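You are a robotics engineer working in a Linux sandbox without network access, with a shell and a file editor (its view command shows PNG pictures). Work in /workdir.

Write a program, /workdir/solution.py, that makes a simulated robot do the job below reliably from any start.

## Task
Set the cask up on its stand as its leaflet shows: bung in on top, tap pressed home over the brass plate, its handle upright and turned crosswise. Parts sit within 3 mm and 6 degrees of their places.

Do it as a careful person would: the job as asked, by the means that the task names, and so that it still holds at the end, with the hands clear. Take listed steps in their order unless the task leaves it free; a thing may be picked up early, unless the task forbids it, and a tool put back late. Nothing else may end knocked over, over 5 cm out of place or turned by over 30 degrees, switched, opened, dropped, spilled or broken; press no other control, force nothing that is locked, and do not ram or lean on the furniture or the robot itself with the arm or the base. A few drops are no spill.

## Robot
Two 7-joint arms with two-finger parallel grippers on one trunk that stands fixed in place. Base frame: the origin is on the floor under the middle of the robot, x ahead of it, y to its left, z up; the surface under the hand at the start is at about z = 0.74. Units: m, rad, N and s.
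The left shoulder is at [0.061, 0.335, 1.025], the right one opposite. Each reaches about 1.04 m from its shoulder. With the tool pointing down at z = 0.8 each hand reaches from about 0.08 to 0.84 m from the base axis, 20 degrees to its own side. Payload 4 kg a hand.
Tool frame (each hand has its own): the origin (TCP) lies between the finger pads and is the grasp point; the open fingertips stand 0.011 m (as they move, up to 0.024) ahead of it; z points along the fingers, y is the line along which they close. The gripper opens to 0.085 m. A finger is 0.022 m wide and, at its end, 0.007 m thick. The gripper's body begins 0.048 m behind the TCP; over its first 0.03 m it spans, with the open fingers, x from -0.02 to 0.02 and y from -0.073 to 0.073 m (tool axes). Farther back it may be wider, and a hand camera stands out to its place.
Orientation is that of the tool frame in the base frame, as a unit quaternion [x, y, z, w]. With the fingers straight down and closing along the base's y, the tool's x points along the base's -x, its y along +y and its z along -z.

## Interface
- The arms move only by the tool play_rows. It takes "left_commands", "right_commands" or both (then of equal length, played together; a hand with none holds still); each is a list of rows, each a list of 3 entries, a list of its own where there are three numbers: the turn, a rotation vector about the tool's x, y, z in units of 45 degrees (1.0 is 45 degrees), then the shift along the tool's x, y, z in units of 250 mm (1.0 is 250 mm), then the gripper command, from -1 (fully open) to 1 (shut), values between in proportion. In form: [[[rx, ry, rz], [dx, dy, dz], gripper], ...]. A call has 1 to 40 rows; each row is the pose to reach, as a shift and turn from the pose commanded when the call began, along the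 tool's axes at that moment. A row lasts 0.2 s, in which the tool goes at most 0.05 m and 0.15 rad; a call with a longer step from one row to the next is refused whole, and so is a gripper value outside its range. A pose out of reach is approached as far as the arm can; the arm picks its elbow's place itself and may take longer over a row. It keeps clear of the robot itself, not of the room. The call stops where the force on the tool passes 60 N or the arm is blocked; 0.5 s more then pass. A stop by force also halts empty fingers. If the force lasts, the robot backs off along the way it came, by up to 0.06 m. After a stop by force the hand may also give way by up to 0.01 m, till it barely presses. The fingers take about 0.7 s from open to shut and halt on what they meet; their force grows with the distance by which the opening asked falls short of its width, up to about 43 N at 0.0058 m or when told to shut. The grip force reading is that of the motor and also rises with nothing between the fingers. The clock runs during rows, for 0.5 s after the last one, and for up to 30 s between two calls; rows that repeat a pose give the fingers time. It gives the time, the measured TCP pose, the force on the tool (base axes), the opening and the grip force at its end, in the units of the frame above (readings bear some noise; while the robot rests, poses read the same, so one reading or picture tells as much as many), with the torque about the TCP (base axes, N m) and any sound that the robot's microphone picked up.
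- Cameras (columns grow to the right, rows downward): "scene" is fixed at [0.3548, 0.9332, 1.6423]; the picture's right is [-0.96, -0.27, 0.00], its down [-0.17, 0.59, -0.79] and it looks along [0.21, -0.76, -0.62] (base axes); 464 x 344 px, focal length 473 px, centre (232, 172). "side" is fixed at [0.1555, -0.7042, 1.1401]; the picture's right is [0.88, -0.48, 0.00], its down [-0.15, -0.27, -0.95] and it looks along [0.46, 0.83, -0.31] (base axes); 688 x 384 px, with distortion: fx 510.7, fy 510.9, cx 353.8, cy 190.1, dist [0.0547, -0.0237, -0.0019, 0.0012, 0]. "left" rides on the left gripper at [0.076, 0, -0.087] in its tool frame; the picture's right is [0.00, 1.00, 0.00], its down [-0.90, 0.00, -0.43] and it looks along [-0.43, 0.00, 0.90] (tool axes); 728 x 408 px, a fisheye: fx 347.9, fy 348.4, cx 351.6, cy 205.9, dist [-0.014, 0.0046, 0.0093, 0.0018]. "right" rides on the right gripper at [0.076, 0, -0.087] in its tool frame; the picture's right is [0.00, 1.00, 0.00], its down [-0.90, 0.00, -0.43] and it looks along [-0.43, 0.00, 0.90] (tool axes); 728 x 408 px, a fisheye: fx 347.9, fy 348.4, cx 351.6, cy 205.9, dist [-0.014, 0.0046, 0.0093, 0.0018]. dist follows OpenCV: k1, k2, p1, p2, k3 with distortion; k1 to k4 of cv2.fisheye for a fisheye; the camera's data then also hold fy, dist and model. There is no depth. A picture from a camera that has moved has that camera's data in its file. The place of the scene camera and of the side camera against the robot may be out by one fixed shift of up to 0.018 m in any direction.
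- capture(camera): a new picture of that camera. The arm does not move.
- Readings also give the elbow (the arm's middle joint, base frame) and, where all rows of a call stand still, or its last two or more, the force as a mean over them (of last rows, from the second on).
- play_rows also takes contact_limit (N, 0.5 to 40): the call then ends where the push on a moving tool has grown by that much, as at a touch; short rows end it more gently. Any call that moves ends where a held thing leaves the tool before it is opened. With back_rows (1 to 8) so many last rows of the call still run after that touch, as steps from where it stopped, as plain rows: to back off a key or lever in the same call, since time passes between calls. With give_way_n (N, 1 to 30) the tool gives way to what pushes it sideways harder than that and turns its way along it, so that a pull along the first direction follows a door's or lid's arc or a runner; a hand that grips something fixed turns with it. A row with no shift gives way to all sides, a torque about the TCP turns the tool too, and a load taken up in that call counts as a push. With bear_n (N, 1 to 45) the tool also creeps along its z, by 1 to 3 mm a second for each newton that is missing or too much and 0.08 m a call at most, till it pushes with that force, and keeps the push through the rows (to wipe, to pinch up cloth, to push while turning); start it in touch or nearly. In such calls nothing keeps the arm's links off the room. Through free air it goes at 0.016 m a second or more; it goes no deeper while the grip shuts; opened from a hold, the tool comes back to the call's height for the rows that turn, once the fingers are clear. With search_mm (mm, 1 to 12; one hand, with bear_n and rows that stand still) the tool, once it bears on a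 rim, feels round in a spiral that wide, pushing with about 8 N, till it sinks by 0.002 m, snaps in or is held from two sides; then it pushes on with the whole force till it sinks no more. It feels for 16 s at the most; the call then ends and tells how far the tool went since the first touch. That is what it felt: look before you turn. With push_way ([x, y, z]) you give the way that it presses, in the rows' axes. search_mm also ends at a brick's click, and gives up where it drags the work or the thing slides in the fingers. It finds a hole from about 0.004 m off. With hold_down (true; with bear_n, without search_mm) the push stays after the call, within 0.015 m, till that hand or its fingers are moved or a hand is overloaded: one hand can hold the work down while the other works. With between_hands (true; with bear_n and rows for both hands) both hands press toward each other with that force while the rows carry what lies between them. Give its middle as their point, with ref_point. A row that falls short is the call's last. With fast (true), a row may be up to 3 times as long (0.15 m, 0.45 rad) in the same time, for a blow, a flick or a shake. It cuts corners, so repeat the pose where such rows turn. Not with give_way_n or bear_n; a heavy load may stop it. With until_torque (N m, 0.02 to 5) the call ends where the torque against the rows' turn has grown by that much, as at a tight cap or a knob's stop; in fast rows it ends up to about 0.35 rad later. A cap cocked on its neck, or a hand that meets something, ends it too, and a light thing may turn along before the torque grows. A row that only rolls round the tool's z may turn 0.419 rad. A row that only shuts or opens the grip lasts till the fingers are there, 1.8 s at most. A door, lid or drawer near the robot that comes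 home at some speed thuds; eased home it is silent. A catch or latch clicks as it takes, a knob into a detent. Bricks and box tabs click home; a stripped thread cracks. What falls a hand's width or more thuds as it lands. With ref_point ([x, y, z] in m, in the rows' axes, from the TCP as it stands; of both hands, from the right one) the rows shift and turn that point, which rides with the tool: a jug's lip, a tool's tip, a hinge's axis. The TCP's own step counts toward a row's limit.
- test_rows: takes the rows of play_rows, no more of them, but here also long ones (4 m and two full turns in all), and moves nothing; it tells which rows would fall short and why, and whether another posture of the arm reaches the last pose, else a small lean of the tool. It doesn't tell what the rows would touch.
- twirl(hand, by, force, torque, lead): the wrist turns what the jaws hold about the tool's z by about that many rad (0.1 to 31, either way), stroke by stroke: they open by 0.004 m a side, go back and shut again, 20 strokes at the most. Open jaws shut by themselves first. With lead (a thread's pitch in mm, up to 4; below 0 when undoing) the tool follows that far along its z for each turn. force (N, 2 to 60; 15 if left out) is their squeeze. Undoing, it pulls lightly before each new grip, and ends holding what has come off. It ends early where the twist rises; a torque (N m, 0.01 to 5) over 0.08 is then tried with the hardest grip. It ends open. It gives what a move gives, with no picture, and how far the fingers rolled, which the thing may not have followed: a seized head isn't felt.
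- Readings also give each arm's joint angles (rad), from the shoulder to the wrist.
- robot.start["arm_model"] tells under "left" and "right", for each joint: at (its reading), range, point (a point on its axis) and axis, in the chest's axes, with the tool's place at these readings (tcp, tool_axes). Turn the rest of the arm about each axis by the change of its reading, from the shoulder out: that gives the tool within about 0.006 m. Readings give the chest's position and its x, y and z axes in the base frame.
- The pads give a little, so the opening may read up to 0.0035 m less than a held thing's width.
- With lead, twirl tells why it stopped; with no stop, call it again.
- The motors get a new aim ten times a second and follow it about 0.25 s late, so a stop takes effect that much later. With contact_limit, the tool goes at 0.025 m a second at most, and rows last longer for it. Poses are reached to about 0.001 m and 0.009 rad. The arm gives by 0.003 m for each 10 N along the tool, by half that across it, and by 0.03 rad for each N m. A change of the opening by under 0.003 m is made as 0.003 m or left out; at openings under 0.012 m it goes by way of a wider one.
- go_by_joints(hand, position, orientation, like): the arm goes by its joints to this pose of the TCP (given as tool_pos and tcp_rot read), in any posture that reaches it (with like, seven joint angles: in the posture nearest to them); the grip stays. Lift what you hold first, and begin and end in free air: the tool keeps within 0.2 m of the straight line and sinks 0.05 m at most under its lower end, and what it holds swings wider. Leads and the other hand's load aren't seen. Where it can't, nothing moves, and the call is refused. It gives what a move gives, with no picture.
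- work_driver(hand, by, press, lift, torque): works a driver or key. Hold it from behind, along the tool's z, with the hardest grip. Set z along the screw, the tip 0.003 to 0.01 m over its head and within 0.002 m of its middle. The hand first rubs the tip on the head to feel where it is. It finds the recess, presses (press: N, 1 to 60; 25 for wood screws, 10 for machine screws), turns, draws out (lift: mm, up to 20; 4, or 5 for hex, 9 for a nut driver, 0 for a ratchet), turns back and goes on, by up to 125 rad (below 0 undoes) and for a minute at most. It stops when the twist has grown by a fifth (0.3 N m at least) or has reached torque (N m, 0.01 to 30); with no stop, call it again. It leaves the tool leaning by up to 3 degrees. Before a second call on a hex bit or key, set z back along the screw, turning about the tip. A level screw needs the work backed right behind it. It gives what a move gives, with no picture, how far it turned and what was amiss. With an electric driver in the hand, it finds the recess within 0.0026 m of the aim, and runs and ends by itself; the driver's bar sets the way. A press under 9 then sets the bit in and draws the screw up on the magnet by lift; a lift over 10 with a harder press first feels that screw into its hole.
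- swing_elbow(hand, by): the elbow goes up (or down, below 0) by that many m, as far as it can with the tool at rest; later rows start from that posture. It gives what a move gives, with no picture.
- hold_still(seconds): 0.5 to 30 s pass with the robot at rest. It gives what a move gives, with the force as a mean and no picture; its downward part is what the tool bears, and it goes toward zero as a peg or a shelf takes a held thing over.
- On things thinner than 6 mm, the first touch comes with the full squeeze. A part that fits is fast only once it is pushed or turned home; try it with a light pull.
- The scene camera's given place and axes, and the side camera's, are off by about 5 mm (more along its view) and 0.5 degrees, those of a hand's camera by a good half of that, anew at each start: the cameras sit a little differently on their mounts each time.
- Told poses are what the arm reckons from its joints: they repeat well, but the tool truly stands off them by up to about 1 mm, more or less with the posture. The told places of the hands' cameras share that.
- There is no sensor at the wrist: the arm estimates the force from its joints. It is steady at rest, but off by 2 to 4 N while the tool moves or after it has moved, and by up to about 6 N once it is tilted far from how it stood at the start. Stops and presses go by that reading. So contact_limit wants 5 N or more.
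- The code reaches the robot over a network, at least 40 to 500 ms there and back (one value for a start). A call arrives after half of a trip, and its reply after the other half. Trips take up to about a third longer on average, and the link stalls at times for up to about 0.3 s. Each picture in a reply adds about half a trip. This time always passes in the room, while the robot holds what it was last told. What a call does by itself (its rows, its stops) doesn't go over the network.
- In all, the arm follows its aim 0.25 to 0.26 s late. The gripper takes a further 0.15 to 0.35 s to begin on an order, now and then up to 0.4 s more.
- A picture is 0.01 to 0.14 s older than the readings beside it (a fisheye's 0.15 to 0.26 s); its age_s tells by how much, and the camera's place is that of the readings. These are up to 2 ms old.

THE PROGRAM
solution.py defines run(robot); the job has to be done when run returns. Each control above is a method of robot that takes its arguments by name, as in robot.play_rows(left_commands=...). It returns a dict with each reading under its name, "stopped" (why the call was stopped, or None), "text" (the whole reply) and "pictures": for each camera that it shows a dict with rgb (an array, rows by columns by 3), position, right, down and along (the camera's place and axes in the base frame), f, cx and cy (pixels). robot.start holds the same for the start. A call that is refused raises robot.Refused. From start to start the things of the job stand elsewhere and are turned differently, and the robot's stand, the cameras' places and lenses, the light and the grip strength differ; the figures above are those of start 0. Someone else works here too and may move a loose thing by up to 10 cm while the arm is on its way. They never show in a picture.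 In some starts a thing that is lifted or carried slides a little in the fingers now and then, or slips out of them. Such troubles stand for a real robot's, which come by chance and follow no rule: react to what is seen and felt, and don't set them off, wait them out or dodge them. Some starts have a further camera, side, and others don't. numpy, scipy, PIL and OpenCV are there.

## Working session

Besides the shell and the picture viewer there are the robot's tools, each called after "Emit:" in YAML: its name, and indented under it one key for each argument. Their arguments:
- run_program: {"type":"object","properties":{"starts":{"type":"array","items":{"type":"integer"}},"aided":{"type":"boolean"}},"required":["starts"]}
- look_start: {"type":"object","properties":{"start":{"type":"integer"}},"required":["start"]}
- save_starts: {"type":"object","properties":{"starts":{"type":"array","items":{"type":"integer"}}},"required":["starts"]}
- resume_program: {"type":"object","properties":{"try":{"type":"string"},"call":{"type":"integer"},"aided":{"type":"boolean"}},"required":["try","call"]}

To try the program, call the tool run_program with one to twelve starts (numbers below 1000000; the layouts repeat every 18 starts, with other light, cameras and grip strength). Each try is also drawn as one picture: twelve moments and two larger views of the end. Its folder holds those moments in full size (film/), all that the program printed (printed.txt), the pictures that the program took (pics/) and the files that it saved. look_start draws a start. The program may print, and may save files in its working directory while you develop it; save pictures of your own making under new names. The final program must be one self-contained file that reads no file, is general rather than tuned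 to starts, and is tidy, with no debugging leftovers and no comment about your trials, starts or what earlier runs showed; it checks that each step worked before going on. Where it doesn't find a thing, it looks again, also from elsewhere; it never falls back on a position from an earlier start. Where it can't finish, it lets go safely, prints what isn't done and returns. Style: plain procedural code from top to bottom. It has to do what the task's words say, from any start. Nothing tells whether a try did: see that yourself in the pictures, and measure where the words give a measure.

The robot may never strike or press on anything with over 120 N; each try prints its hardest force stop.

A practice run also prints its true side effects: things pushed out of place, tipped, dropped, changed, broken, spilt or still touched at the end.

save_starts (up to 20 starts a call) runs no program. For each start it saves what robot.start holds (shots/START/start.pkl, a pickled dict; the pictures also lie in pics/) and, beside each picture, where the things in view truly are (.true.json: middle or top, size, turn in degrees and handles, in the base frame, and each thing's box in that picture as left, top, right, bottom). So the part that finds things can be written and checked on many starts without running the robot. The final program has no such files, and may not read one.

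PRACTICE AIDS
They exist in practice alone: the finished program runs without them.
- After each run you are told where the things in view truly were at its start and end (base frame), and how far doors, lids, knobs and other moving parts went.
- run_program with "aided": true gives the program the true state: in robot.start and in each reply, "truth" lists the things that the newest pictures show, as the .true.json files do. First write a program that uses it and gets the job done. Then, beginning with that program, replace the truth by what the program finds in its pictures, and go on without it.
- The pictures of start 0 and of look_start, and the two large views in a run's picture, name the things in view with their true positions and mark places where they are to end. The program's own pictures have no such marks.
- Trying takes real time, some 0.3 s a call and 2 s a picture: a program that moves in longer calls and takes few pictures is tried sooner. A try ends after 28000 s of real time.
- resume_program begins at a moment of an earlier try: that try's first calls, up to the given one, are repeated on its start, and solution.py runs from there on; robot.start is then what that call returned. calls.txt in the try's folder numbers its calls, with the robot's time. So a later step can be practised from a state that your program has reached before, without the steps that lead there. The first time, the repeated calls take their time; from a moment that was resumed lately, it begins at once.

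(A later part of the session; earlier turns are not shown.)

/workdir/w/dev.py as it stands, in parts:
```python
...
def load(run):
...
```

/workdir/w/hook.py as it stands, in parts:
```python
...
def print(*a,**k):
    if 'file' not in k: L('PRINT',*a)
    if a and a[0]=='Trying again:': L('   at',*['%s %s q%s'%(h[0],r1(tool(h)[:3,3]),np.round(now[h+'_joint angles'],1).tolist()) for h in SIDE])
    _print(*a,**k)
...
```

```bash
cd /workdir && cat src/i_fit.py
```

```text
# ---------------------------------------------------------------- fitting a part

# the points round its aim at which a part is tried in its hole, in mm
PROBES = [(0, 0), (0, 0)] + [(r * np.cos(a), r * np.sin(a)) for r, n in ((0.6, 6), (1.2, 6), (1.8, 8))
                             for a in np.arange(n) * 2 * np.pi / n]
# how a part is felt in: from what depth it is surely in its hole, the lag allowed, the aim past its place
FEEL = {'cradle': (0.0065, 0.004, 0.006), 'tap': (0.0095, 0.004, 0.006),
        'handle': (0.012, 0.0018, -0.0005), 'bung': (0.0045, 0.003, 0.002)}
RIM = 0.076    # the opening at which both fingers meet the cask's rim


def seat(name):
    """A part's place on what bears it."""
    host, place = STEPS[name]
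    return world[host] @ place


def misfit(name):
    """How far a part is from its place, in m and degrees."""
    if name == 'bung':
        cosine = world[name][:3, 2] @ seat(name)[:3, 2]
        return apart(world[name], seat(name))[0], np.degrees(np.arccos(np.clip(cosine, -1, 1)))
    return min((apart(world[name] @ twin, seat(name)) for twin in TWINS[kind(name)]), key=lambda off: off[1])


def is_seated(name):
    """Whether a part sits well within what is allowed; the cask is judged where the other parts join it."""
    off, angle = misfit(name)
    if name in snapped:
        return is_engaged(name)
    if name == 'cask':
        joints = vec((-0.088, 0, 0), (0, 0, 0.054), (0, 0, 0))
        off = np.linalg.norm(apply(world[name], joints) - apply(seat(name), joints), axis=1).max()
    if name == 'bung':
        off = max(off, world[name][2, 3] - seat(name)[2, 3] + 0.0012)
    ease = min(4, setbacks.count(name))
    return off < 0.002 + 0.00015 * ease and angle < 3.5 + 0.3 * ease


def is_engaged(name):
    """Whether a part sticks in its hole, wholly or in part."""
    axis, depth = ENTRY[kind(name)]
    offset = apply(inverse(seat(name)), world[name][:3, 3])
    return (-0.004 < -offset @ axis < depth - 0.002 and np.linalg.norm(np.cross(offset, axis)) < 0.004
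            and world[name][:3, :3] @ axis @ (seat(name)[:3, :3] @ axis) > 0.97)


def awaits_press(name):
    """Whether the tap or the bung sticks in its hole, turned as it should be, and is still to be pressed."""
    if name in done or not is_engaged(name):
        return False
    turned = abs((roll(inverse(seat(name)) @ world[name]) + 90) % 180 - 90)
    return name == 'bung' or name in snapped or turned < 2.6 + 0.3 * min(4, setbacks.count(name))


def measure_in_place(views, name):
    """Measures a part that should be in its hole; it cannot be deeper in than its place."""
    world[name], axis = seat(name), ENTRY[kind(name)][0]
    about = np.abs(axis) * (name in ('tap', 'handle'))
    confirm(views, name, np.diag(np.r_[0.0007 + 0.0025 * np.abs(axis), 0.015 + 0.09 * about]))
    beyond = apply(inverse(seat(name)), world[name][:3, 3]) @ axis
    world[name] = shift(-max(0, beyond) * seat(name)[:3, :3] @ axis) @ world[name]


def tick_off(name):
    done[name] = inverse(world[STEPS[name][0]]) @ world[name]


def check_seat(name):
    """Ticks a part's step off if it sits right, and takes it back if not."""
    tick_off(name)
    if not is_seated(name):
        del done[name]
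        raise Trouble('the %s does not sit right' % name)


def inspect():
    """Looks at the cask from three sides, and takes back the step of a part that is off."""
    views = look_round(world['cask'][:3, 3] - 0.04 * world['cask'][:3, 0], 0.24)
    confirm(views, 'plinth', loose(2, 0.5, 0.1, 1))
    confirm(views, 'cask', loose(3, 0.5, 2, 1))
    fitted = [name for name in ('tap', 'handle', 'bung') if name in done]
    for name in fitted:
        measure_in_place(views, name)
    if 'bung' in fitted:    # it hides its hole, so the cask's roll shows in where it stands
        aside = apply(inverse(world['cask']), world['bung'][:3, 3])[1]
        world['cask'] = world['cask'] @ turn(X, -np.degrees(aside / 0.054))
    for name in fitted + ['cask']:
        check_seat(name)


def entering(hand, twin, out, aside=(0, 0)):
    """The tool pose at which the held part is that far out of its place, and aside (mm) of its line."""
    name, grasp, _ = held[hand]
    axis = ENTRY[kind(name)][0]
    offset = -out * axis + (aside[0] * Y + aside[1] * np.cross(axis, Y)) / 1000
    return seat(name) @ shift(offset) @ twin @ inverse(grasp)


def overlooking(hand, pose):
    """A pose above and beside the given one, from which the fingers do not hide what lies under that."""
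    forward = -unit(pose[:3, 0] * (1, 1, 0))
    return drawn_in(hand, shift(0.06 * forward + 0.035 * SIDE[hand] * np.cross(Z, forward) + 0.08 * Z) @ pose)


def stand_by(hand):
    """Brings the other hand to where it sees the held part from the side. Returns whether it got there."""
    helper, target = other(hand), world[held[hand][0]][:3, 3]
    across = (wrist_yaw(hand, aim[hand]) * SIDE[helper] + 45) % 180 - 45
    asked[helper] = 0.02
    for yaw, tilt, away in product((np.clip(across, 5, 95), 50), (30, 20), (0.2, 0.24)):
        pose = turn(Z, yaw * SIDE[helper]) @ turn(X, -tilt * SIDE[helper]) @ DOWN
        sight = unit(vec(-0.25, -0.7 * SIDE[helper], 1))
        pose = placed(pose, target - apply(pose, vec(0.076, 0, -0.087) + away * sight))
        if room_for(helper, pose) > 0.015:
            way = route(helper, aim[helper], pose)
            if reachable(helper, way):
                move(helper, *way)
                return True
    return False


def side_view(hand, host):
    """A picture by the other hand, its place corrected so that it shows the host where this hand saw it."""
    view, known = look(other(hand)), world[host]
    seen = refit([view], host, loose(2, 2, 0.05, 0.05))
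    view['told'] = shift(known[:3, 3] - world[host][:3, 3]) @ view['told']
    world[host] = known
    return [view] if seen else []


def line_up(hand, twin):
    """Brings the held part before its hole and measures both, each from two places."""
    name = held[hand][0]
    host, depth = STEPS[name][0], ENTRY[kind(name)][1]
    travel(hand, overlooking(hand, entering(hand, twin, depth + 0.014)), pace=0.025)
    views = [look(hand)]
    confirm(views, host, loose(3, 1, 1, 2))
    check_grip(hand, views)
    near = entering(hand, twin, depth + 0.014)
    move(hand, placed(near, (*near[:2, 3], aim[hand][2, 3])), near, pace=0.015)
    beside = stand_by(hand)
    views.append(look(hand))
    confirm(views, host, loose(2, 1.5, 1, 1))
    check_grip(hand, views[1:] + (side_view(hand, host) if beside else []))
    if snugness(entering(hand, twin, 0), width(hand) + 0.004, [name]) == np.inf:
        raise Trouble('the %s has slid too far in the fingers' % name)


def feel_in(hand, twin, probes):
    """Tries the held part in its hole at one point after another. Returns whether it went in."""
    name = held[hand][0]
    (axis, depth), (sure, lag, past) = ENTRY[kind(name)], FEEL[kind(name)]
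    way = seat(name)[:3, :3] @ axis
    for aside in probes:
        start = entering(hand, twin, depth + 0.003, aside)
        move(hand, start, pace=0.005)
        settle(hand, start, 0.00025)
        if advance(hand, way, 0.003 + depth + past, lag) > 0.003 + sure:
            return True
        move(hand, shift(-0.002 * way) @ start, pace=0.005)
    return False


def back_stop(hand, push=0):
    """Sets a hand's open fingers behind the cask's far rim, braced for that push."""
    frame = level(world['cask']) @ shift(0.075, 0, 0)
    way, asked[hand] = frame[:3, 0], RIM
    for tilt, lean in product((35, 45, 25, 55), (8, 4, 0)):
        pose = frame @ turn(X, -tilt * SIDE[hand]) @ turn(Y, lean) @ DOWN @ shift(-0.011, 0, -0.014)
        behind = shift(0.012 * way) @ pose
        above = route(hand, aim[hand], behind @ shift(0, 0, -0.07))
        if reachable(hand, above + [shift(0.003 * way) @ behind, pose]):
            move(hand, *above)
            move(hand, behind, pace=0.015)
            if push:
                brace(hand, push * way)
            move(hand, shift(0.004 * way) @ pose, pace=0.008)
            advance(hand, -way, 0.005, 0.002)
            return
    raise Trouble('the %s hand cannot get behind the cask' % hand)


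def withdraw(helper):
    """Takes the hand away from behind the cask, its fingers first drawn in off the rim."""
    jaws(helper, RIM - 0.016)
    move(helper, shift(0.012 * world['cask'][:3, 0]) @ tool(helper), pace=0.006)
    move(helper, aim[helper] @ shift(0, 0, -0.07))
    park(helper)


def insert(hand, twin):
    """Brings the held part into its hole, with the other hand behind the cask if it is the tap."""
    name = held[hand][0]
    snapped.discard(name)
    lift(hand)
    for probes in (PROBES[:4], PROBES[:8], PROBES[8:14], PROBES[14:]):
        line_up(hand, twin)
        if name == 'tap':
            back_stop(other(hand))
        if feel_in(hand, twin, probes):
            return
        if name == 'tap':
            withdraw(other(hand))
        park(other(hand))
        move(hand, entering(hand, twin, ENTRY[kind(name)][1] + 0.014), pace=0.01)
    raise Trouble('the %s does not go into its hole' % name)


def set_right(hand, twin):
    """Turns a held part that is in its hole already to its place, and feels it home."""
    name = held[hand][0]
    axis = ENTRY[kind(name)][0]
    way = seat(name)[:3, :3] @ axis
    if name == 'tap':
        back_stop(other(hand))
    twist = difference(world[name], seat(name) @ twin)
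    turned = nudged(world[name], np.r_[0, 0, 0, (twist[3:] @ way) * way]) @ inverse(held[hand][1])
    drive({hand: [nudged(aim[hand], difference(tool(hand), turned))]}, pace=0.005)
    _, lag, past = FEEL[name]
    advance(hand, way, max(0.001, twist[:3] @ way + past), lag)


def fit_part(name):
    """Takes a part and puts it into its place, or sets it right where it is in its hole already."""
    host, engaged = STEPS[name][0], name in ('tap', 'handle') and is_engaged(name)
    goals = [seat(name) @ twin for twin in TWINS[kind(name)]]
    if engaged:
        goals = [min(goals, key=lambda goal: apart(goal, world[name])[1])]
    plan = choose_grasp(name, goals, 90 if kind(name) == 'cradle' else 5)
    if not plan and engaged:
        doubted.update((host, name))
        raise Trouble('there is no way to take the %s' % name)
    if not plan:
        set_aside(name)
        return
    hand, twin = plan[0], inverse(seat(name)) @ plan[4]
    pick(name, *plan[:4])
    (set_right if engaged else insert)(hand, twin)
    drive({hand: [tool(hand)]}, pace=0.003)
    if name == 'tap':
        withdraw(other(hand))
    park(other(hand))
    views = [let_go(hand)]
    above = ascent(hand, aim[hand], aim[hand][2, 3] + 0.03)
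    move(hand, *above, overlooking(hand, shift(0, 0, -0.04) @ aim[hand]), pace=0.025)
    views.append(look(hand))
    for thing in ['plinth'] + ['cask'] * ('cask' in done) + ['tap'] * (name == 'handle'):
        confirm(views, thing, loose(2, 0.5, 0.1 if thing == 'plinth' else 2, 1))
    measure_in_place(views, name)
    if name not in PRESSED:
        check_seat(name)
    elif not awaits_press(name):
        raise Trouble('the %s is not well in its hole' % name)


# ---------------------------------------------------------------- pressing home

def onward(hand, anchor, way, step):
    """The next aim of a pressing hand: a step further along the way, and back toward the anchor's line."""
    twist = 0.7 * difference(tool(hand), anchor)
    twist[:3] += (step - twist[:3] @ way) * way
    return nudged(aim[hand], twist)


def close_in(anchors, step):
    """Moves both hands a step toward each other, and together toward the cask's place. Returns how far off it was."""
    way = level(world['cask'])[:3, 0]
    off = (apply(seat('cask'), -0.0172 * X) - (tool('left')[:3, 3] + tool('right')[:3, 3]) / 2) @ way
    drive({hand: [onward(hand, anchors[hand], way, np.clip(0.6 * off, -0.001, 0.001) - step * side)]
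           for hand, side in SIDE.items()}, pace=0.001)
    return abs(off)


def squeeze_tap():
    """Closes both hands in on the tap and the cask till the tap snaps or they can no more, and eases off."""
    way = level(world['cask'])[:3, 0]
    anchors = {hand: tool(hand) for hand in SIDE}
    for step in range(45):
        yielding = close_in(anchors, 0.002) > 0.004 and step > 8
        slipped = (tool('left')[:3, 3] - tool('right')[:3, 3]) @ way < 0.195
        if 'tap' in snapped or now['stopped'] and not lost_touch() or yielding or slipped or squeeze() > 48:
            break
    drive({hand: [shift(-0.002 * side * way) @ tool(hand)] for hand, side in SIDE.items()}, pace=0.003)
    for _ in range(0 if slipped else 8):
        if close_in(anchors, 0) < 0.001:
            break
    drive({hand: [tool(hand)] for hand in SIDE}, pace=0.003)


def reach_for_tap():
    """Brings the right hand's shut fingers before the tap. Returns the pose in which they would touch it.

    One corner of the fingertips leads and meets the middle of the tap's end, so that the push cannot twist it.
    """
    frame = placed(level(world['cask']), apply(world['tap'], -0.029 * X))
    corner = turn(Y, -5) @ DOWN @ turn(Z, 5) @ shift(0.011, -0.007, -finger_reach(0))
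    asked['right'] = 0
    for spin, tilt in product((180, 0), np.roll((20, 12, 45, 28), -(setbacks.count('tap') // 2))):
        pose = frame @ turn(X, tilt) @ corner @ turn(Z, spin)
        before = shift(-0.012 * frame[:3, 0]) @ pose
        above = route('right', aim['right'], before @ shift(0, 0, -0.06))
        if reachable('right', above + [before, pose]):
            move('right', *above)
            move('right', before, pace=0.015)
            if brace('right', -45 * frame[:3, 0]) < 10 + 0.3 * setbacks.count('tap'):
                return pose
    raise Trouble('the right hand cannot get before the tap')


def press_tap():
    """Presses the tap home with the right hand's shut fingers while the left holds the cask against it."""
    way = level(world['cask'])[:3, 0]
    doubted.update(('cask', 'tap'))
    pose = reach_for_tap()
    back_stop('left', 45)
    settle('right', shift(-0.004 * way) @ pose, 0.0005)
    advance('right', way, 0.012, 0.003)
    squeeze_tap()
    move('right', shift(-0.012 * way) @ tool('right'), pace=0.006)
    withdraw('left')
    move('right', aim['right'] @ shift(0, 0, -0.07))
    park('right')
    world['cask'] = placed(world['cask'], seat('cask')[:3, 3])
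    if 'tap' not in snapped and setbacks.count('tap') < 10:
        raise Trouble('the tap has not snapped home')
    doubted.difference_update(('cask', 'tap'))


def press_bung():
    """Presses the bung home with a hand's shut fingers."""
    hand = min(SIDE, key=lambda h: apart(aim[h], world['bung'])[0])
    top = apply(world['bung'], 0.0148 * Z)
    pose = shift(top + finger_reach(0) * Z) @ turn(Z, 20 * SIDE[hand]) @ DOWN
    asked[hand] = 0
    park(other(hand))
    travel(hand, shift(0, 0, 0.03) @ pose)
    move(hand, shift(0, 0, 0.004) @ pose, pace=0.01)
    anchor, enough = tool(hand), force(hand)[2] + (44 if 'bung' in setbacks else 32)
    for _ in range(18):
        if not drive({hand: [onward(hand, anchor, -Z, 0.003)]}, pace=0.0015) or force(hand)[2] > enough:
            break
    move(hand, tool(hand), shift(0, 0, 0.04) @ pose, pace=0.006)
    world['bung'] = seat('bung')
    tick_off('bung')
```

```bash
cd /workdir && cat src/j_cask.py src/k_main.py; cat w/hook.py w/mk.sh w/sub.py w/lg.sh w/sum.sh
```

```text
# ---------------------------------------------------------------- carrying the cask

def level(pose):
    """The cask's pose without its roll."""
    return placed(turn(Z, heading(pose)), pose[:3, 3])


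def roll(pose):
    return np.degrees(np.arctan2(pose[2, 1], pose[2, 2]))


def cupping(frame, away):
    """The poses of both hands under the cask's flanks, that far from its axis."""
    return {hand: frame @ shift(0, side * away, -0.006) @ turn(X, -37 * side) @ turn(Z, 90 * side) @ DOWN
            for hand, side in SIDE.items()}


def shifted(change, poses):
    return {hand: change @ pose for hand, pose in poses.items()}


def move_both(*stages, pace=0.04):
    """Moves both hands in step. Where the cask slips between them, they press again and go on."""
    for _ in range(5):
        pressing = {hand: aim[hand][:3, 3] - tool(hand)[:3, 3] for hand in SIDE}
        if drive({hand: [stage[hand] for stage in stages] for hand in SIDE}, pace):
            return
        stopped, slipped = now['stopped'], lost_touch()
        drive({hand: [shift(pressing[hand]) @ aim[hand]] for hand in SIDE}, 0.005)
        if not slipped:
            break
    raise Trouble('the arms were stopped: %s' % stopped)


def squeeze():
    """How hard the hands press toward each other."""
    return (force('left') - force('right')) @ unit(tool('left')[:3, 3] - tool('right')[:3, 3]) / 2


def even_out(frame, tighter=0.0):
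    """Corrects both aims till the hands stand evenly about the frame, or closes them in by tighter."""
    across = frame[:3, 1]
    errors = {hand: pose[:3, 3] - tool(hand)[:3, 3] for hand, pose in cupping(frame, 0).items()}
    common = 0 if tighter else (errors['left'] + errors['right']) @ across / 2
    move_both({hand: shift(errors[hand] + (common - side * tighter - errors[hand] @ across) * across) @ aim[hand]
               for hand, side in SIDE.items()}, pace=0.003)


def cupping_frame():
    """The lowest frame in which both hands have room under the cask; None after clearing a part away."""
    spin = np.clip(roll(world['cask']) / 2, -18, 18) if misfit('cask')[0] < 0.015 else 0
    options = []
    for higher, along in product((0, 0.005), (0, 0.004, -0.004)):
        frame = level(world['cask']) @ turn(X, spin) @ shift(along, 0, higher)
        rooms = [gaps(shift(0, 0, up) @ pose, 0.036, ['cask'])
                 for pose in cupping(frame, 0.081).values() for up in (0, 0.03)]
        for name in STEPS:
            if name not in done and min(room.get(name, 1) for room in rooms) < 0.004:
                set_aside(name)
                return None
        options.append((min(0.002, *[gap for room in rooms for gap in room.values()]) - 0.1 * higher - 0.1 * abs(along), frame))
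    return max(options, key=lambda option: option[0])[1]


def cup_cask(frame):
    """Takes the cask between both hands. Returns the frame in which they hold it."""
    asked.update(left=0.036, right=0.036)
    planned = world['cask']
    above = shifted(shift(0, 0, 0.08), cupping(frame, 0.085))
    ways = {hand: route(hand, aim[hand], above[hand]) for hand in SIDE}
    if not all(reachable(hand, ways[hand] + [cupping(frame, 0.06)[hand]]) for hand in SIDE):
        raise Trouble('the cask lies beyond the reach of a hand')
    move_both(*[{hand: ways[hand][k] for hand in SIDE} for k in range(len(ways['left']))])
    views = [look(hand) for hand in SIDE]
    confirm(views, 'cask', loose(3, 1, 5, 3))
    for view in views:
        check_neighbours(view, 'cask')
    if apart(level(planned), level(world['cask']))[0] > 0.005:
        raise Trouble('the cask lies a little otherwise than planned')
    frame, planned = level(world['cask']) @ inverse(level(planned)) @ frame, world['cask']
    move_both(shifted(shift(0, 0, 0.05), cupping(frame, 0.083)), cupping(frame, 0.081), pace=0.02)
    confirm([look(hand) for hand in SIDE], 'cask', loose(1, 0.5, 0.1, 0.3))
    if apart(planned, world['cask'])[0] > 0.004:
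        raise Trouble('the cask has moved')
    idle = squeeze()
    move_both(cupping(frame, 0.073), pace=0.003)
    for _ in range(9):
        even_out(frame, 0.003)
        if squeeze() - idle > 14:
            return frame
    doubted.add('cask')
    raise Trouble('the hands did not meet the cask')


def bear(frame, change, pace=0.007):
    """Moves the cask and the frame in which the hands hold it. Returns the new frame and pictures from there."""
    move_both(shifted(change, aim), pace=pace)
    even_out(change @ frame)
    world['cask'] = change @ world['cask']
    views = [look(hand) for hand in SIDE]
    refit(views, 'cask', loose(3, 4, 2, 2))
    if squeeze() < 6:
        doubted.add('cask')
        raise Trouble('the cask has slipped out of the hands')
    return change @ frame, views


def toward_seat(frame, gap):
    """The change that brings the borne cask that high over its place, rolled upright as far as the hands can."""
    spin = np.clip(roll(frame) - roll(world['cask']), -18, 18) - roll(frame)
    return shift(0, 0, gap) @ level(seat('cask')) @ turn(X, spin) @ inverse(level(world['cask']))


def lay_down():
    """Lowers the cask till the hands no longer bear it, and takes them away."""
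    middle = world['cask'][:3, 3]
    floor = seat('cask')[2, 3] if misfit('cask')[0] < 0.05 else ground(middle[None])[0] + RESTS['cask'][0][1]
    borne = force('left')[2] + force('right')[2]
    for _ in np.arange(floor - 0.003, middle[2], 0.002):
        move_both(shifted(shift(0, 0, -0.002), aim), pace=0.002)
        if force('left')[2] + force('right')[2] - borne > 7:
            break
    world['cask'] = placed(world['cask'], (*middle[:2], floor))
    across = unit((tool('left')[:3, 3] - tool('right')[:3, 3]) * (1, 1, 0))
    for away in (0.0005, 0.011):
        move_both({hand: shift(side * away * across) @ tool(hand) for hand, side in SIDE.items()}, pace=0.004)
    move_both({hand: shift(0.004 * side * across + 0.07 * Z) @ aim[hand] for hand, side in SIDE.items()}, pace=0.02)


def carry_cask():
    """Lifts the cask with both hands and lays it into the cradles, bung hole up."""
    frame = cupping_frame()
    if frame is None:
        return
    gap = 0.036 if misfit('cask')[0] > 0.015 else 0.008
    frame = cup_cask(frame)
    try:
        frame, views = bear(frame, shift(0, 0, seat('cask')[2, 3] + gap - world['cask'][2, 3]))
        for gap in (gap, 0.007, 0.004):
            frame, views = bear(frame, toward_seat(frame, gap), 0.007 if gap > 0.01 else 0.004)
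            refit(views, 'plinth', loose(3, 0.5, 0.1, 1))
    finally:
        if squeeze() > 6:
            lay_down()
    views = [look(hand) for hand in SIDE]
    confirm(views, 'cask', loose(2, 1, 4, 1))
    confirm(views, 'plinth', loose(2, 0.5, 0.1, 1))
    check_seat('cask')


# ---------------------------------------------------------------- the job

def back_off():
    """Frees both hands from whatever they were doing. A part stays held only where it hangs free."""
    for hand in SIDE:
        if hand in held:
            name, _, span = held[hand]
            jaws(hand, 0)
            if abs(width(hand) - span) > 0.004 or is_engaged(name):
                doubted.add(held.pop(hand)[0])
        if hand not in held and asked[hand] == 0:
            jaws(hand, min(WIDE, width(hand) + 0.009))
        elif asked[hand] == RIM:
            jaws(hand, RIM - 0.016)
        if tool(hand)[2, 3] < 0.95:
            drive({hand: [tool(hand) @ shift(0, 0, -0.04)]}, pace=0.01)


def find_in_place(views, name):
    """Looks for a part in its place, where it may stand out or be turned. Returns whether it is there."""
    axis, outs = (X, np.arange(-0.04, 0.041, 0.008)) if name == 'cask' else (ENTRY[kind(name)][0], (0, 0.008))
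    best = 0, world[name]
    for out, angle in product(outs, range(0, 180, 20) if name in ('tap', 'handle') else (0,)):
        world[name] = seat(name) @ shift(-out * axis) @ turn(axis, angle)
        best = max(best, (fit(views, {name: loose(2, 3, 4, 6)}, (9, 6, 4, 2, 2))[name], world[name]),
                   key=lambda result: result[0])
    world[name] = best[1]
    return refit(views, name, loose(1, 1, 3, 2), 0.7)


def review(name):
    """Finds a part again whose place is in doubt: in its place, where it was, or elsewhere."""
    if name not in world:
        find(name)
        return
    last = world[name]
    views = look_round(vec(*last[:2, 3], min(last[2, 3], 0.8)), 0.28)
    if name in STEPS and np.linalg.norm(last[:3, 3] - seat(name)[:3, 3]) < 0.08:
        for host in ('plinth', 'cask', 'tap'):
            if host != name and (host == 'plinth' or host in done):
                refit(views, host, loose(5, 1, 0.1 if host == 'plinth' else 3, 3))
        if find_in_place(views, name):
            if not is_seated(name):
                done.pop(name, None)
            return
    world[name] = last
    done.pop(name, None)
    if not refit(views, name, loose(3, 1, 2, 4), 0.72):
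        find(name, views, last[:3, 3])


def next_step():
    """Does what is due. Returns whether the whole job was seen to be done."""
    for hand in SIDE:
        if hand not in held:
            park(hand)
    if 'leaflet' not in world:
        survey()
    for name, (host, _) in STEPS.items():
        if name in done and name != 'cask':
            world[name] = world[host] @ done[name]
    for name in sorted(doubted):
        review(name)
        doubted.discard(name)
    for hand in list(held):
        put_away(hand)
    waiting = [name for name in STEPS if name not in done]
    strays = [name for name in waiting[1:] if name != 'cask' and not is_engaged(name)
              and ground(world[name][None, :3, 3])[0] > TABLE + 0.02]
    if strays:
        set_aside(strays[0])
    elif not waiting:
        inspect()
        return True
    elif awaits_press('tap'):
        if 'tap' not in snapped:
            press_tap()
        tick_off('tap')
        inspect()
    elif awaits_press('bung'):
        press_bung()
    elif waiting[0] == 'cask':
        carry_cask()
    else:
        fit_part(waiting[0])
    return False


def run(interface):
    global robot
    robot = interface
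    note(robot.start)
    for hand in SIDE:
        bias[hand], mount[hand], asked[hand] = np.zeros(3), np.eye(4), WIDE
        aim[hand] = tool(hand)
    finished = False
    for _ in range(60):
        try:
            finished = next_step()
        except (Trouble, robot.Refused) as trouble:
            print('Trying again:', trouble)
            setbacks.append(due())
            back_off()
        if finished or setbacks.count(due()) > 13:
            break
    for action, hand in [(put_away, hand) for hand in held] + [(park, hand) for hand in SIDE]:
        try:
            action(hand)
        except (Trouble, robot.Refused) as trouble:
            print(trouble)
            back_off()
    left_over = [name for name in STEPS if name not in done] + ['last check'] * (not finished)
    if 'tap' in done and 'tap' not in snapped:
        left_over.append('pressing the tap till it snaps')
    print('Not done: ' + ', '.join(left_over) if left_over else 'The cask is set up.')


import pickle as _pk, time, traceback
_n=[0]; LOG=open('log.txt','w',buffering=1)
def L(*a): print('%.0f'%now.get('clock',0),*a,file=LOG)
def r1(v,k=1000): return np.round(np.asarray(v)*k,1).tolist()
_look=look
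def look(hand):
    v=_look(hand); r=robot.cap; p=r['pictures'][hand]; v['truth']=r.get('truth'); v['n']=_n[0]
    _pk.dump({'pic':{'rgb':cv2.imencode('.png',p['rgb'])[1]},'view':{k:x for k,x in v.items() if k!='image'},'bias':dict(bias),'truth':r.get('truth'),'world':dict(world),'mount':dict(mount),'held':dict(held),'clock':now['clock']},open('v%03d.pkl'%_n[0],'wb'))
    _n[0]+=1
    return v
def vs_truth(views,name):
    T=[t for v in views for t in v['truth'] or [] if t['name'].split()[-1]==kind(name)]
    if not T: return ''
    t=min(T[::-1],key=lambda t:round(np.linalg.norm(world[name][:3,3]-t['centre']),2))
    return 'err %s tilt %s'%(r1(world[name][:3,3]-t['centre']),t['tilt'])
def ps(T): return '%s %s'%(np.round(T[:3,3]*1000,1).tolist(),np.round(np.degrees(Rotation.from_matrix(T[:3,:3]).as_rotvec()),1).tolist())
def tw(t): return '%s %s'%(r1(t[:3]),r1(t[3:],57.3))
def extra(r): return [l for l in r['text'].split('\n') if not l.startswith(('left_','right_','chest','clock')) and 'joints allow' not in l and l.strip()]
class Spy:
    def __init__(s,r): s.r=r; s.start=r.start; s.Refused=r.Refused; s.last=''; s.calls=0
    def __getattr__(s,n):
        f=getattr(s.r,n)
        def g(**k):
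            try: o=f(**k)
            except s.Refused as e: L('REFUSED',n,e); raise
            s.calls+=1
            if n=='capture': s.cap=o
            if n=='test_rows': s.last=o['text']
            elif n!='capture':
                x=[l[:150] for l in o['text'].split('\n') if l.startswith(('heard','stopped')) or 'out of reach' in l]
                if n=='go_by_joints': L('  joints',k['hand'],np.round(now[k['hand']+'_joint angles'],1).tolist())
                if x or o['stopped']: L('    !!',s.calls,x or o['stopped'])
            return o
        return g
def wrap(name,after=None,before=None):
    f=globals()[name]
    def g(*a,**k):
        b=before(*a,**k) if before else None; t=time.time()
        o=f(*a,**k)
        if after: L(after(o,b,time.time()-t,*a,**k))
        return o
    globals()[name]=g
_fit=fit; LAST={}
def fit(*a,**k):
    s=_fit(*a,**k); LAST.update(s); return s
wrap('search',lambda o,b,t,views,name,*a,**k:'  search %s: %.2f (%d views, %.0fs)'%(name,o,len(views),t))
wrap('refit',lambda o,b,t,views,name,*a,**k:'  refit %s v%s %s %.2f d %s %s'%(name,[v['n'] for v in views][-3:],o,LAST.get(name,0),tw(difference(b,world[name])),vs_truth(views,name)),lambda views,name,*a,**k:world[name])
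wrap('choose_grasp',lambda o,b,t,name,*a:'plan %s %.0fs '%(name,t)+('none' if not o else '%s open %.0f hold %s pick yaw %.0f %s goal yaw %.0f %s'%(o[0],o[3]*1000,r1(inverse(o[1])[:3,3]),*[x for P in(world[name],o[4]) for y,l in [wrist_angles(o[0],P@inverse(o[1]))] for x in (y,r1(l[:2],57.3))])))
wrap('check_grip',lambda o,b,t,hand,views:'  grip v%s %.2f %.0fs w %.1f d %s %s'%([v['n'] for v in views],LAST[held[hand][0]],t,1000*width(hand),tw(difference(b,held[hand][1])),vs_truth(views,held[hand][0])),lambda hand,views:held[hand][1])
wrap('advance',lambda o,b,t,hand,way,length,*a:'  advance %s gone %.1f of %.1f lag %s F %s moved %s'%(hand,o*1000,length*1000,r1(aim[hand][:3,3]-tool(hand)[:3,3]),r1(force(hand),1),r1(tool(hand)[:3,3]-b[:3,3])),lambda hand,*a:tool(hand))
wrap('misfit',lambda o,b,t,name:'MISFIT %s %.1f mm %.1f deg %s'%(name,o[0]*1000,o[1],r1(apply(inverse(seat(name)),world[name][:3,3]))))
wrap('reachable',lambda o,b,t,hand,poses:'  reach %s %s'%(hand,o or robot.last[:200]))
VERB=[False]
_drive=drive
def drive(ways,pace=0.04,rest=0):
    o=_drive(ways,pace,rest)
    if len(ways)==2 and pace<0.01: L('    two',*['%s p %s lag %s F %s'%(h[0],r1(tool(h)[:3,3]),r1(aim[h][:3,3]-tool(h)[:3,3]),r1(force(h),1)) for h in SIDE])
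    return o
_print=print
def print(*a,**k):
    if 'file' not in k: L('PRINT',*a)
    if a and a[0]=='Trying again:': L('   at',*['%s %s q%s'%(h[0],r1(tool(h)[:3,3]),np.round(now[h+'_joint angles'],1).tolist()) for h in SIDE])
    _print(*a,**k)
_run=run
def run(r):
    t=time.time()
    try: _run(Spy(r))
    except Exception: L(traceback.format_exc()); print('CRASH',traceback.format_exc()[-600:])
    print('%.0f s robot, %.0f s real, done %s setbacks %s'%(now['clock'],time.time()-t,len(done),setbacks))
def truth_line(v):
    T={}
    for t in v.get('truth') or []: T.setdefault(t['name'].split()[-1][:4],[]).append(t)
    if 'plin' not in T: return ''
    B=T['plin'][0]['centre']
    return 'B %s y%.0f | '%([round(c*1000) for c in B[:2]],T['plin'][0]['yaw'])+' '.join('%s%s y%.0f t%.0f'%(n,[round((c-b)*1000) for c,b in zip(t['centre'],B[:2]+[0])],t['yaw'],t['tilt']) for n in ('cask','tap','hand','bung') for t in T.get(n,[]) if np.linalg.norm(np.subtract(t['centre'],B))<0.17 and t['centre'][2]>0.82)
wrap('measure_in_place',lambda o,b,t,views,name:'SEATED %s %s'%(name,truth_line(views[-1])))
_ph=squeeze_tap
def capy(hand,d):
    P,A_,tcp=arm_axes(hand,vec(*now[hand+'_joint angles'])); u=np.cross(A_,tcp-P)@d; g=np.cross(A_,(tcp+P[5])/2-P)@(-12*Z)
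    return [round((9-np.sign(u[i])*g[i])/(abs(u[i])+1e-3)) for i in (4,5)]
def squeeze_tap():
    FS.clear(); c=capy('right',-X),capy('left',X); _ph(); L('PRESS snap',bool(snapped),'forces',FS[-5:],'cap',c)
FS=[]
_note=note
def note(r):
    _note(r)
    if 'left_wrist_force' in r: FS.append((round(r['right_wrist_force'][0]),round(r['left_wrist_force'][0])))

wrap('brace',lambda o,b,t,hand,push:'  brace %s %s -> %s q %s'%(hand,b,now[hand+'_elbow'],now[hand+'_joint angles']),lambda hand,push:now[hand+'_elbow'])
wrap('press_bung',lambda o,b,t:'BUNG pressed, max F %s'%max(FZ[-22:]))
FZ=[]
_note2=note
def note(r):
    _note2(r)
    if 'left_wrist_force' in r: FZ.append(max(r['right_wrist_force'][2],r['left_wrist_force'][2]))
#!/bin/bash
cd /workdir; cat src/[a-y]_*.py "$@" > solution.py; python3 -c "import ast;ast.parse(open('solution.py').read())"
def sub(p,a,b):
    p='/workdir/'+p; s=open(p).read(); assert s.count(a)==1,(p,s.count(a),a); open(p,'w').write(s.replace(a,b))
def block(p,start,end,new):
    p='/workdir/'+p; s=open(p).read(); a=s.index(start); b=s.index(end,a+1) if end else len(s); open(p,'w').write(s[:a]+new+s[b:])
#!/bin/bash
# lg.sh RUN from to [pattern to drop]
d=$(ls -d /workdir/runs/$1* | head -1)
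awk -v a=$2 -v b=$3 '$1+0>=a && $1+0<=b || $1+0==0' $d/log.txt | grep -v -e "reach .* True" -e "    two" -e "${4:-zzzz}" | sed 's/, / /g; s/ True//; s/-0\.0\b/0/g; s/\b0\.0\b/0/g' | cut -c1-170
#!/bin/bash
# sum.sh RUN : short summary of each start
for d in $(ls -d /workdir/runs/$1* | sort -V); do echo "== $(basename $d)"; grep -h -e PRINT -e PRESS -e '!!' -e Traceback -e REFUSED $d/log.txt | grep -v "heard: snap" | sed 's/, / /g; s/; the commanded.*//' | cut -c1-150; grep SEATED $d/log.txt | tail -1 | sed 's/, / /g'; done
```

```bash
cd /workdir && grep -h "search leaflet" runs/0[34]*/log.txt | awk '{print $4}' | sort | uniq -c; ls runs/049_start19 | head -20; python3 - <<'E'
import json,glob,numpy as np
for d in sorted(glob.glob('/workdir/shots/*'),key=lambda s:int(s.split('/')[-1]))[:20]:
    T={}
    for f in glob.glob(d+'/pics/*.true.json'):
        j=json.load(open(f))
        for t in (j if isinstance(j,list) else j.get('things',[])): T[t['name']]=t
    names=list(T)
    L=[n for n in names if 'leaf' in n or 'card' in n]
    B=[n for n in names if 'board' in n or 'mat' in n or 'tray' in n]
    print(d.split('/')[-1],[(n,T[n]['centre'],T[n]['yaw']) for n in L+B])
print(names)
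E
```

```text
      1 0.77
      1 0.82
      1 0.83
      3 0.84
      1 0.85
      4 0.86
      1 0.87
      3 0.88
      1 0.89
      1 0.95
      1 0.97
calls.txt
film
film.png
log.txt
pics
printed.txt
solution.py
v000.pkl
v001.pkl
v002.pkl
v003.pkl
v004.pkl
v005.pkl
v006.pkl
v007.pkl
v008.pkl
v009.pkl
v010.pkl
v011.pkl
v012.pkl
0 [('cask work board', [0.559, 0.0, 0.756], -90.0)]
1 [('cask leaflet', [0.775, 0.044, 0.873], -82.0), ('cask work board', [0.459, 0.0, 0.756], -90.0)]
2 [('cask leaflet', [0.748, 0.17, 0.873], -92.0), ('cask work board', [0.459, 0.05, 0.756], -90.0)]
3 [('cask work board', [0.509, 0.05, 0.756], -90.0)]
4 [('cask work board', [0.559, 0.0, 0.756], -90.0)]
5 [('cask leaflet', [0.828, 0.113, 0.873], -85.0), ('cask work board', [0.459, 0.05, 0.756], -90.0)]
6 [('cask work board', [0.559, 0.0, 0.756], -90.0)]
7 [('cask leaflet', [0.842, -0.033, 0.873], -81.0), ('cask work board', [0.509, 0.05, 0.756], -90.0)]
8 [('cask leaflet', [0.831, 0.17, 0.873], -104.0), ('cask work board', [0.459, 0.1, 0.756], -90.0)]
9 [('cask leaflet', [0.827, 0.062, 0.873], -94.0), ('cask work board', [0.459, -0.05, 0.756], -90.0)]
10 [('cask work board', [0.559, 0.15, 0.756], -90.0)]
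11 [('cask leaflet', [0.718, -0.095, 0.873], -84.0), ('cask work board', [0.409, 0.0, 0.756], -90.0)]
12 [('cask leaflet', [0.81, 0.075, 0.873], -86.0), ('cask work board', [0.459, 0.1, 0.756], -90.0)]
13 [('cask work board', [0.559, 0.05, 0.756], -90.0)]
14 [('cask leaflet', [0.892, 0.224, 0.873], -87.0), ('cask work board', [0.559, 0.15, 0.756], -90.0)]
15 [('cask leaflet', [0.856, -0.012, 0.873], -88.0), ('cask work board', [0.509, 0.05, 0.756], -90.0)]
16 [('cask work board', [0.509, 0.0, 0.756], -90.0)]
17 [('cask work board', [0.559, 0.15, 0.756], -90.0)]
['cask cradle', 'small oak cask', 'tap handle', 'wooden bung', 'wooden cask tap', 'cask plinth', 'cask work board']
```

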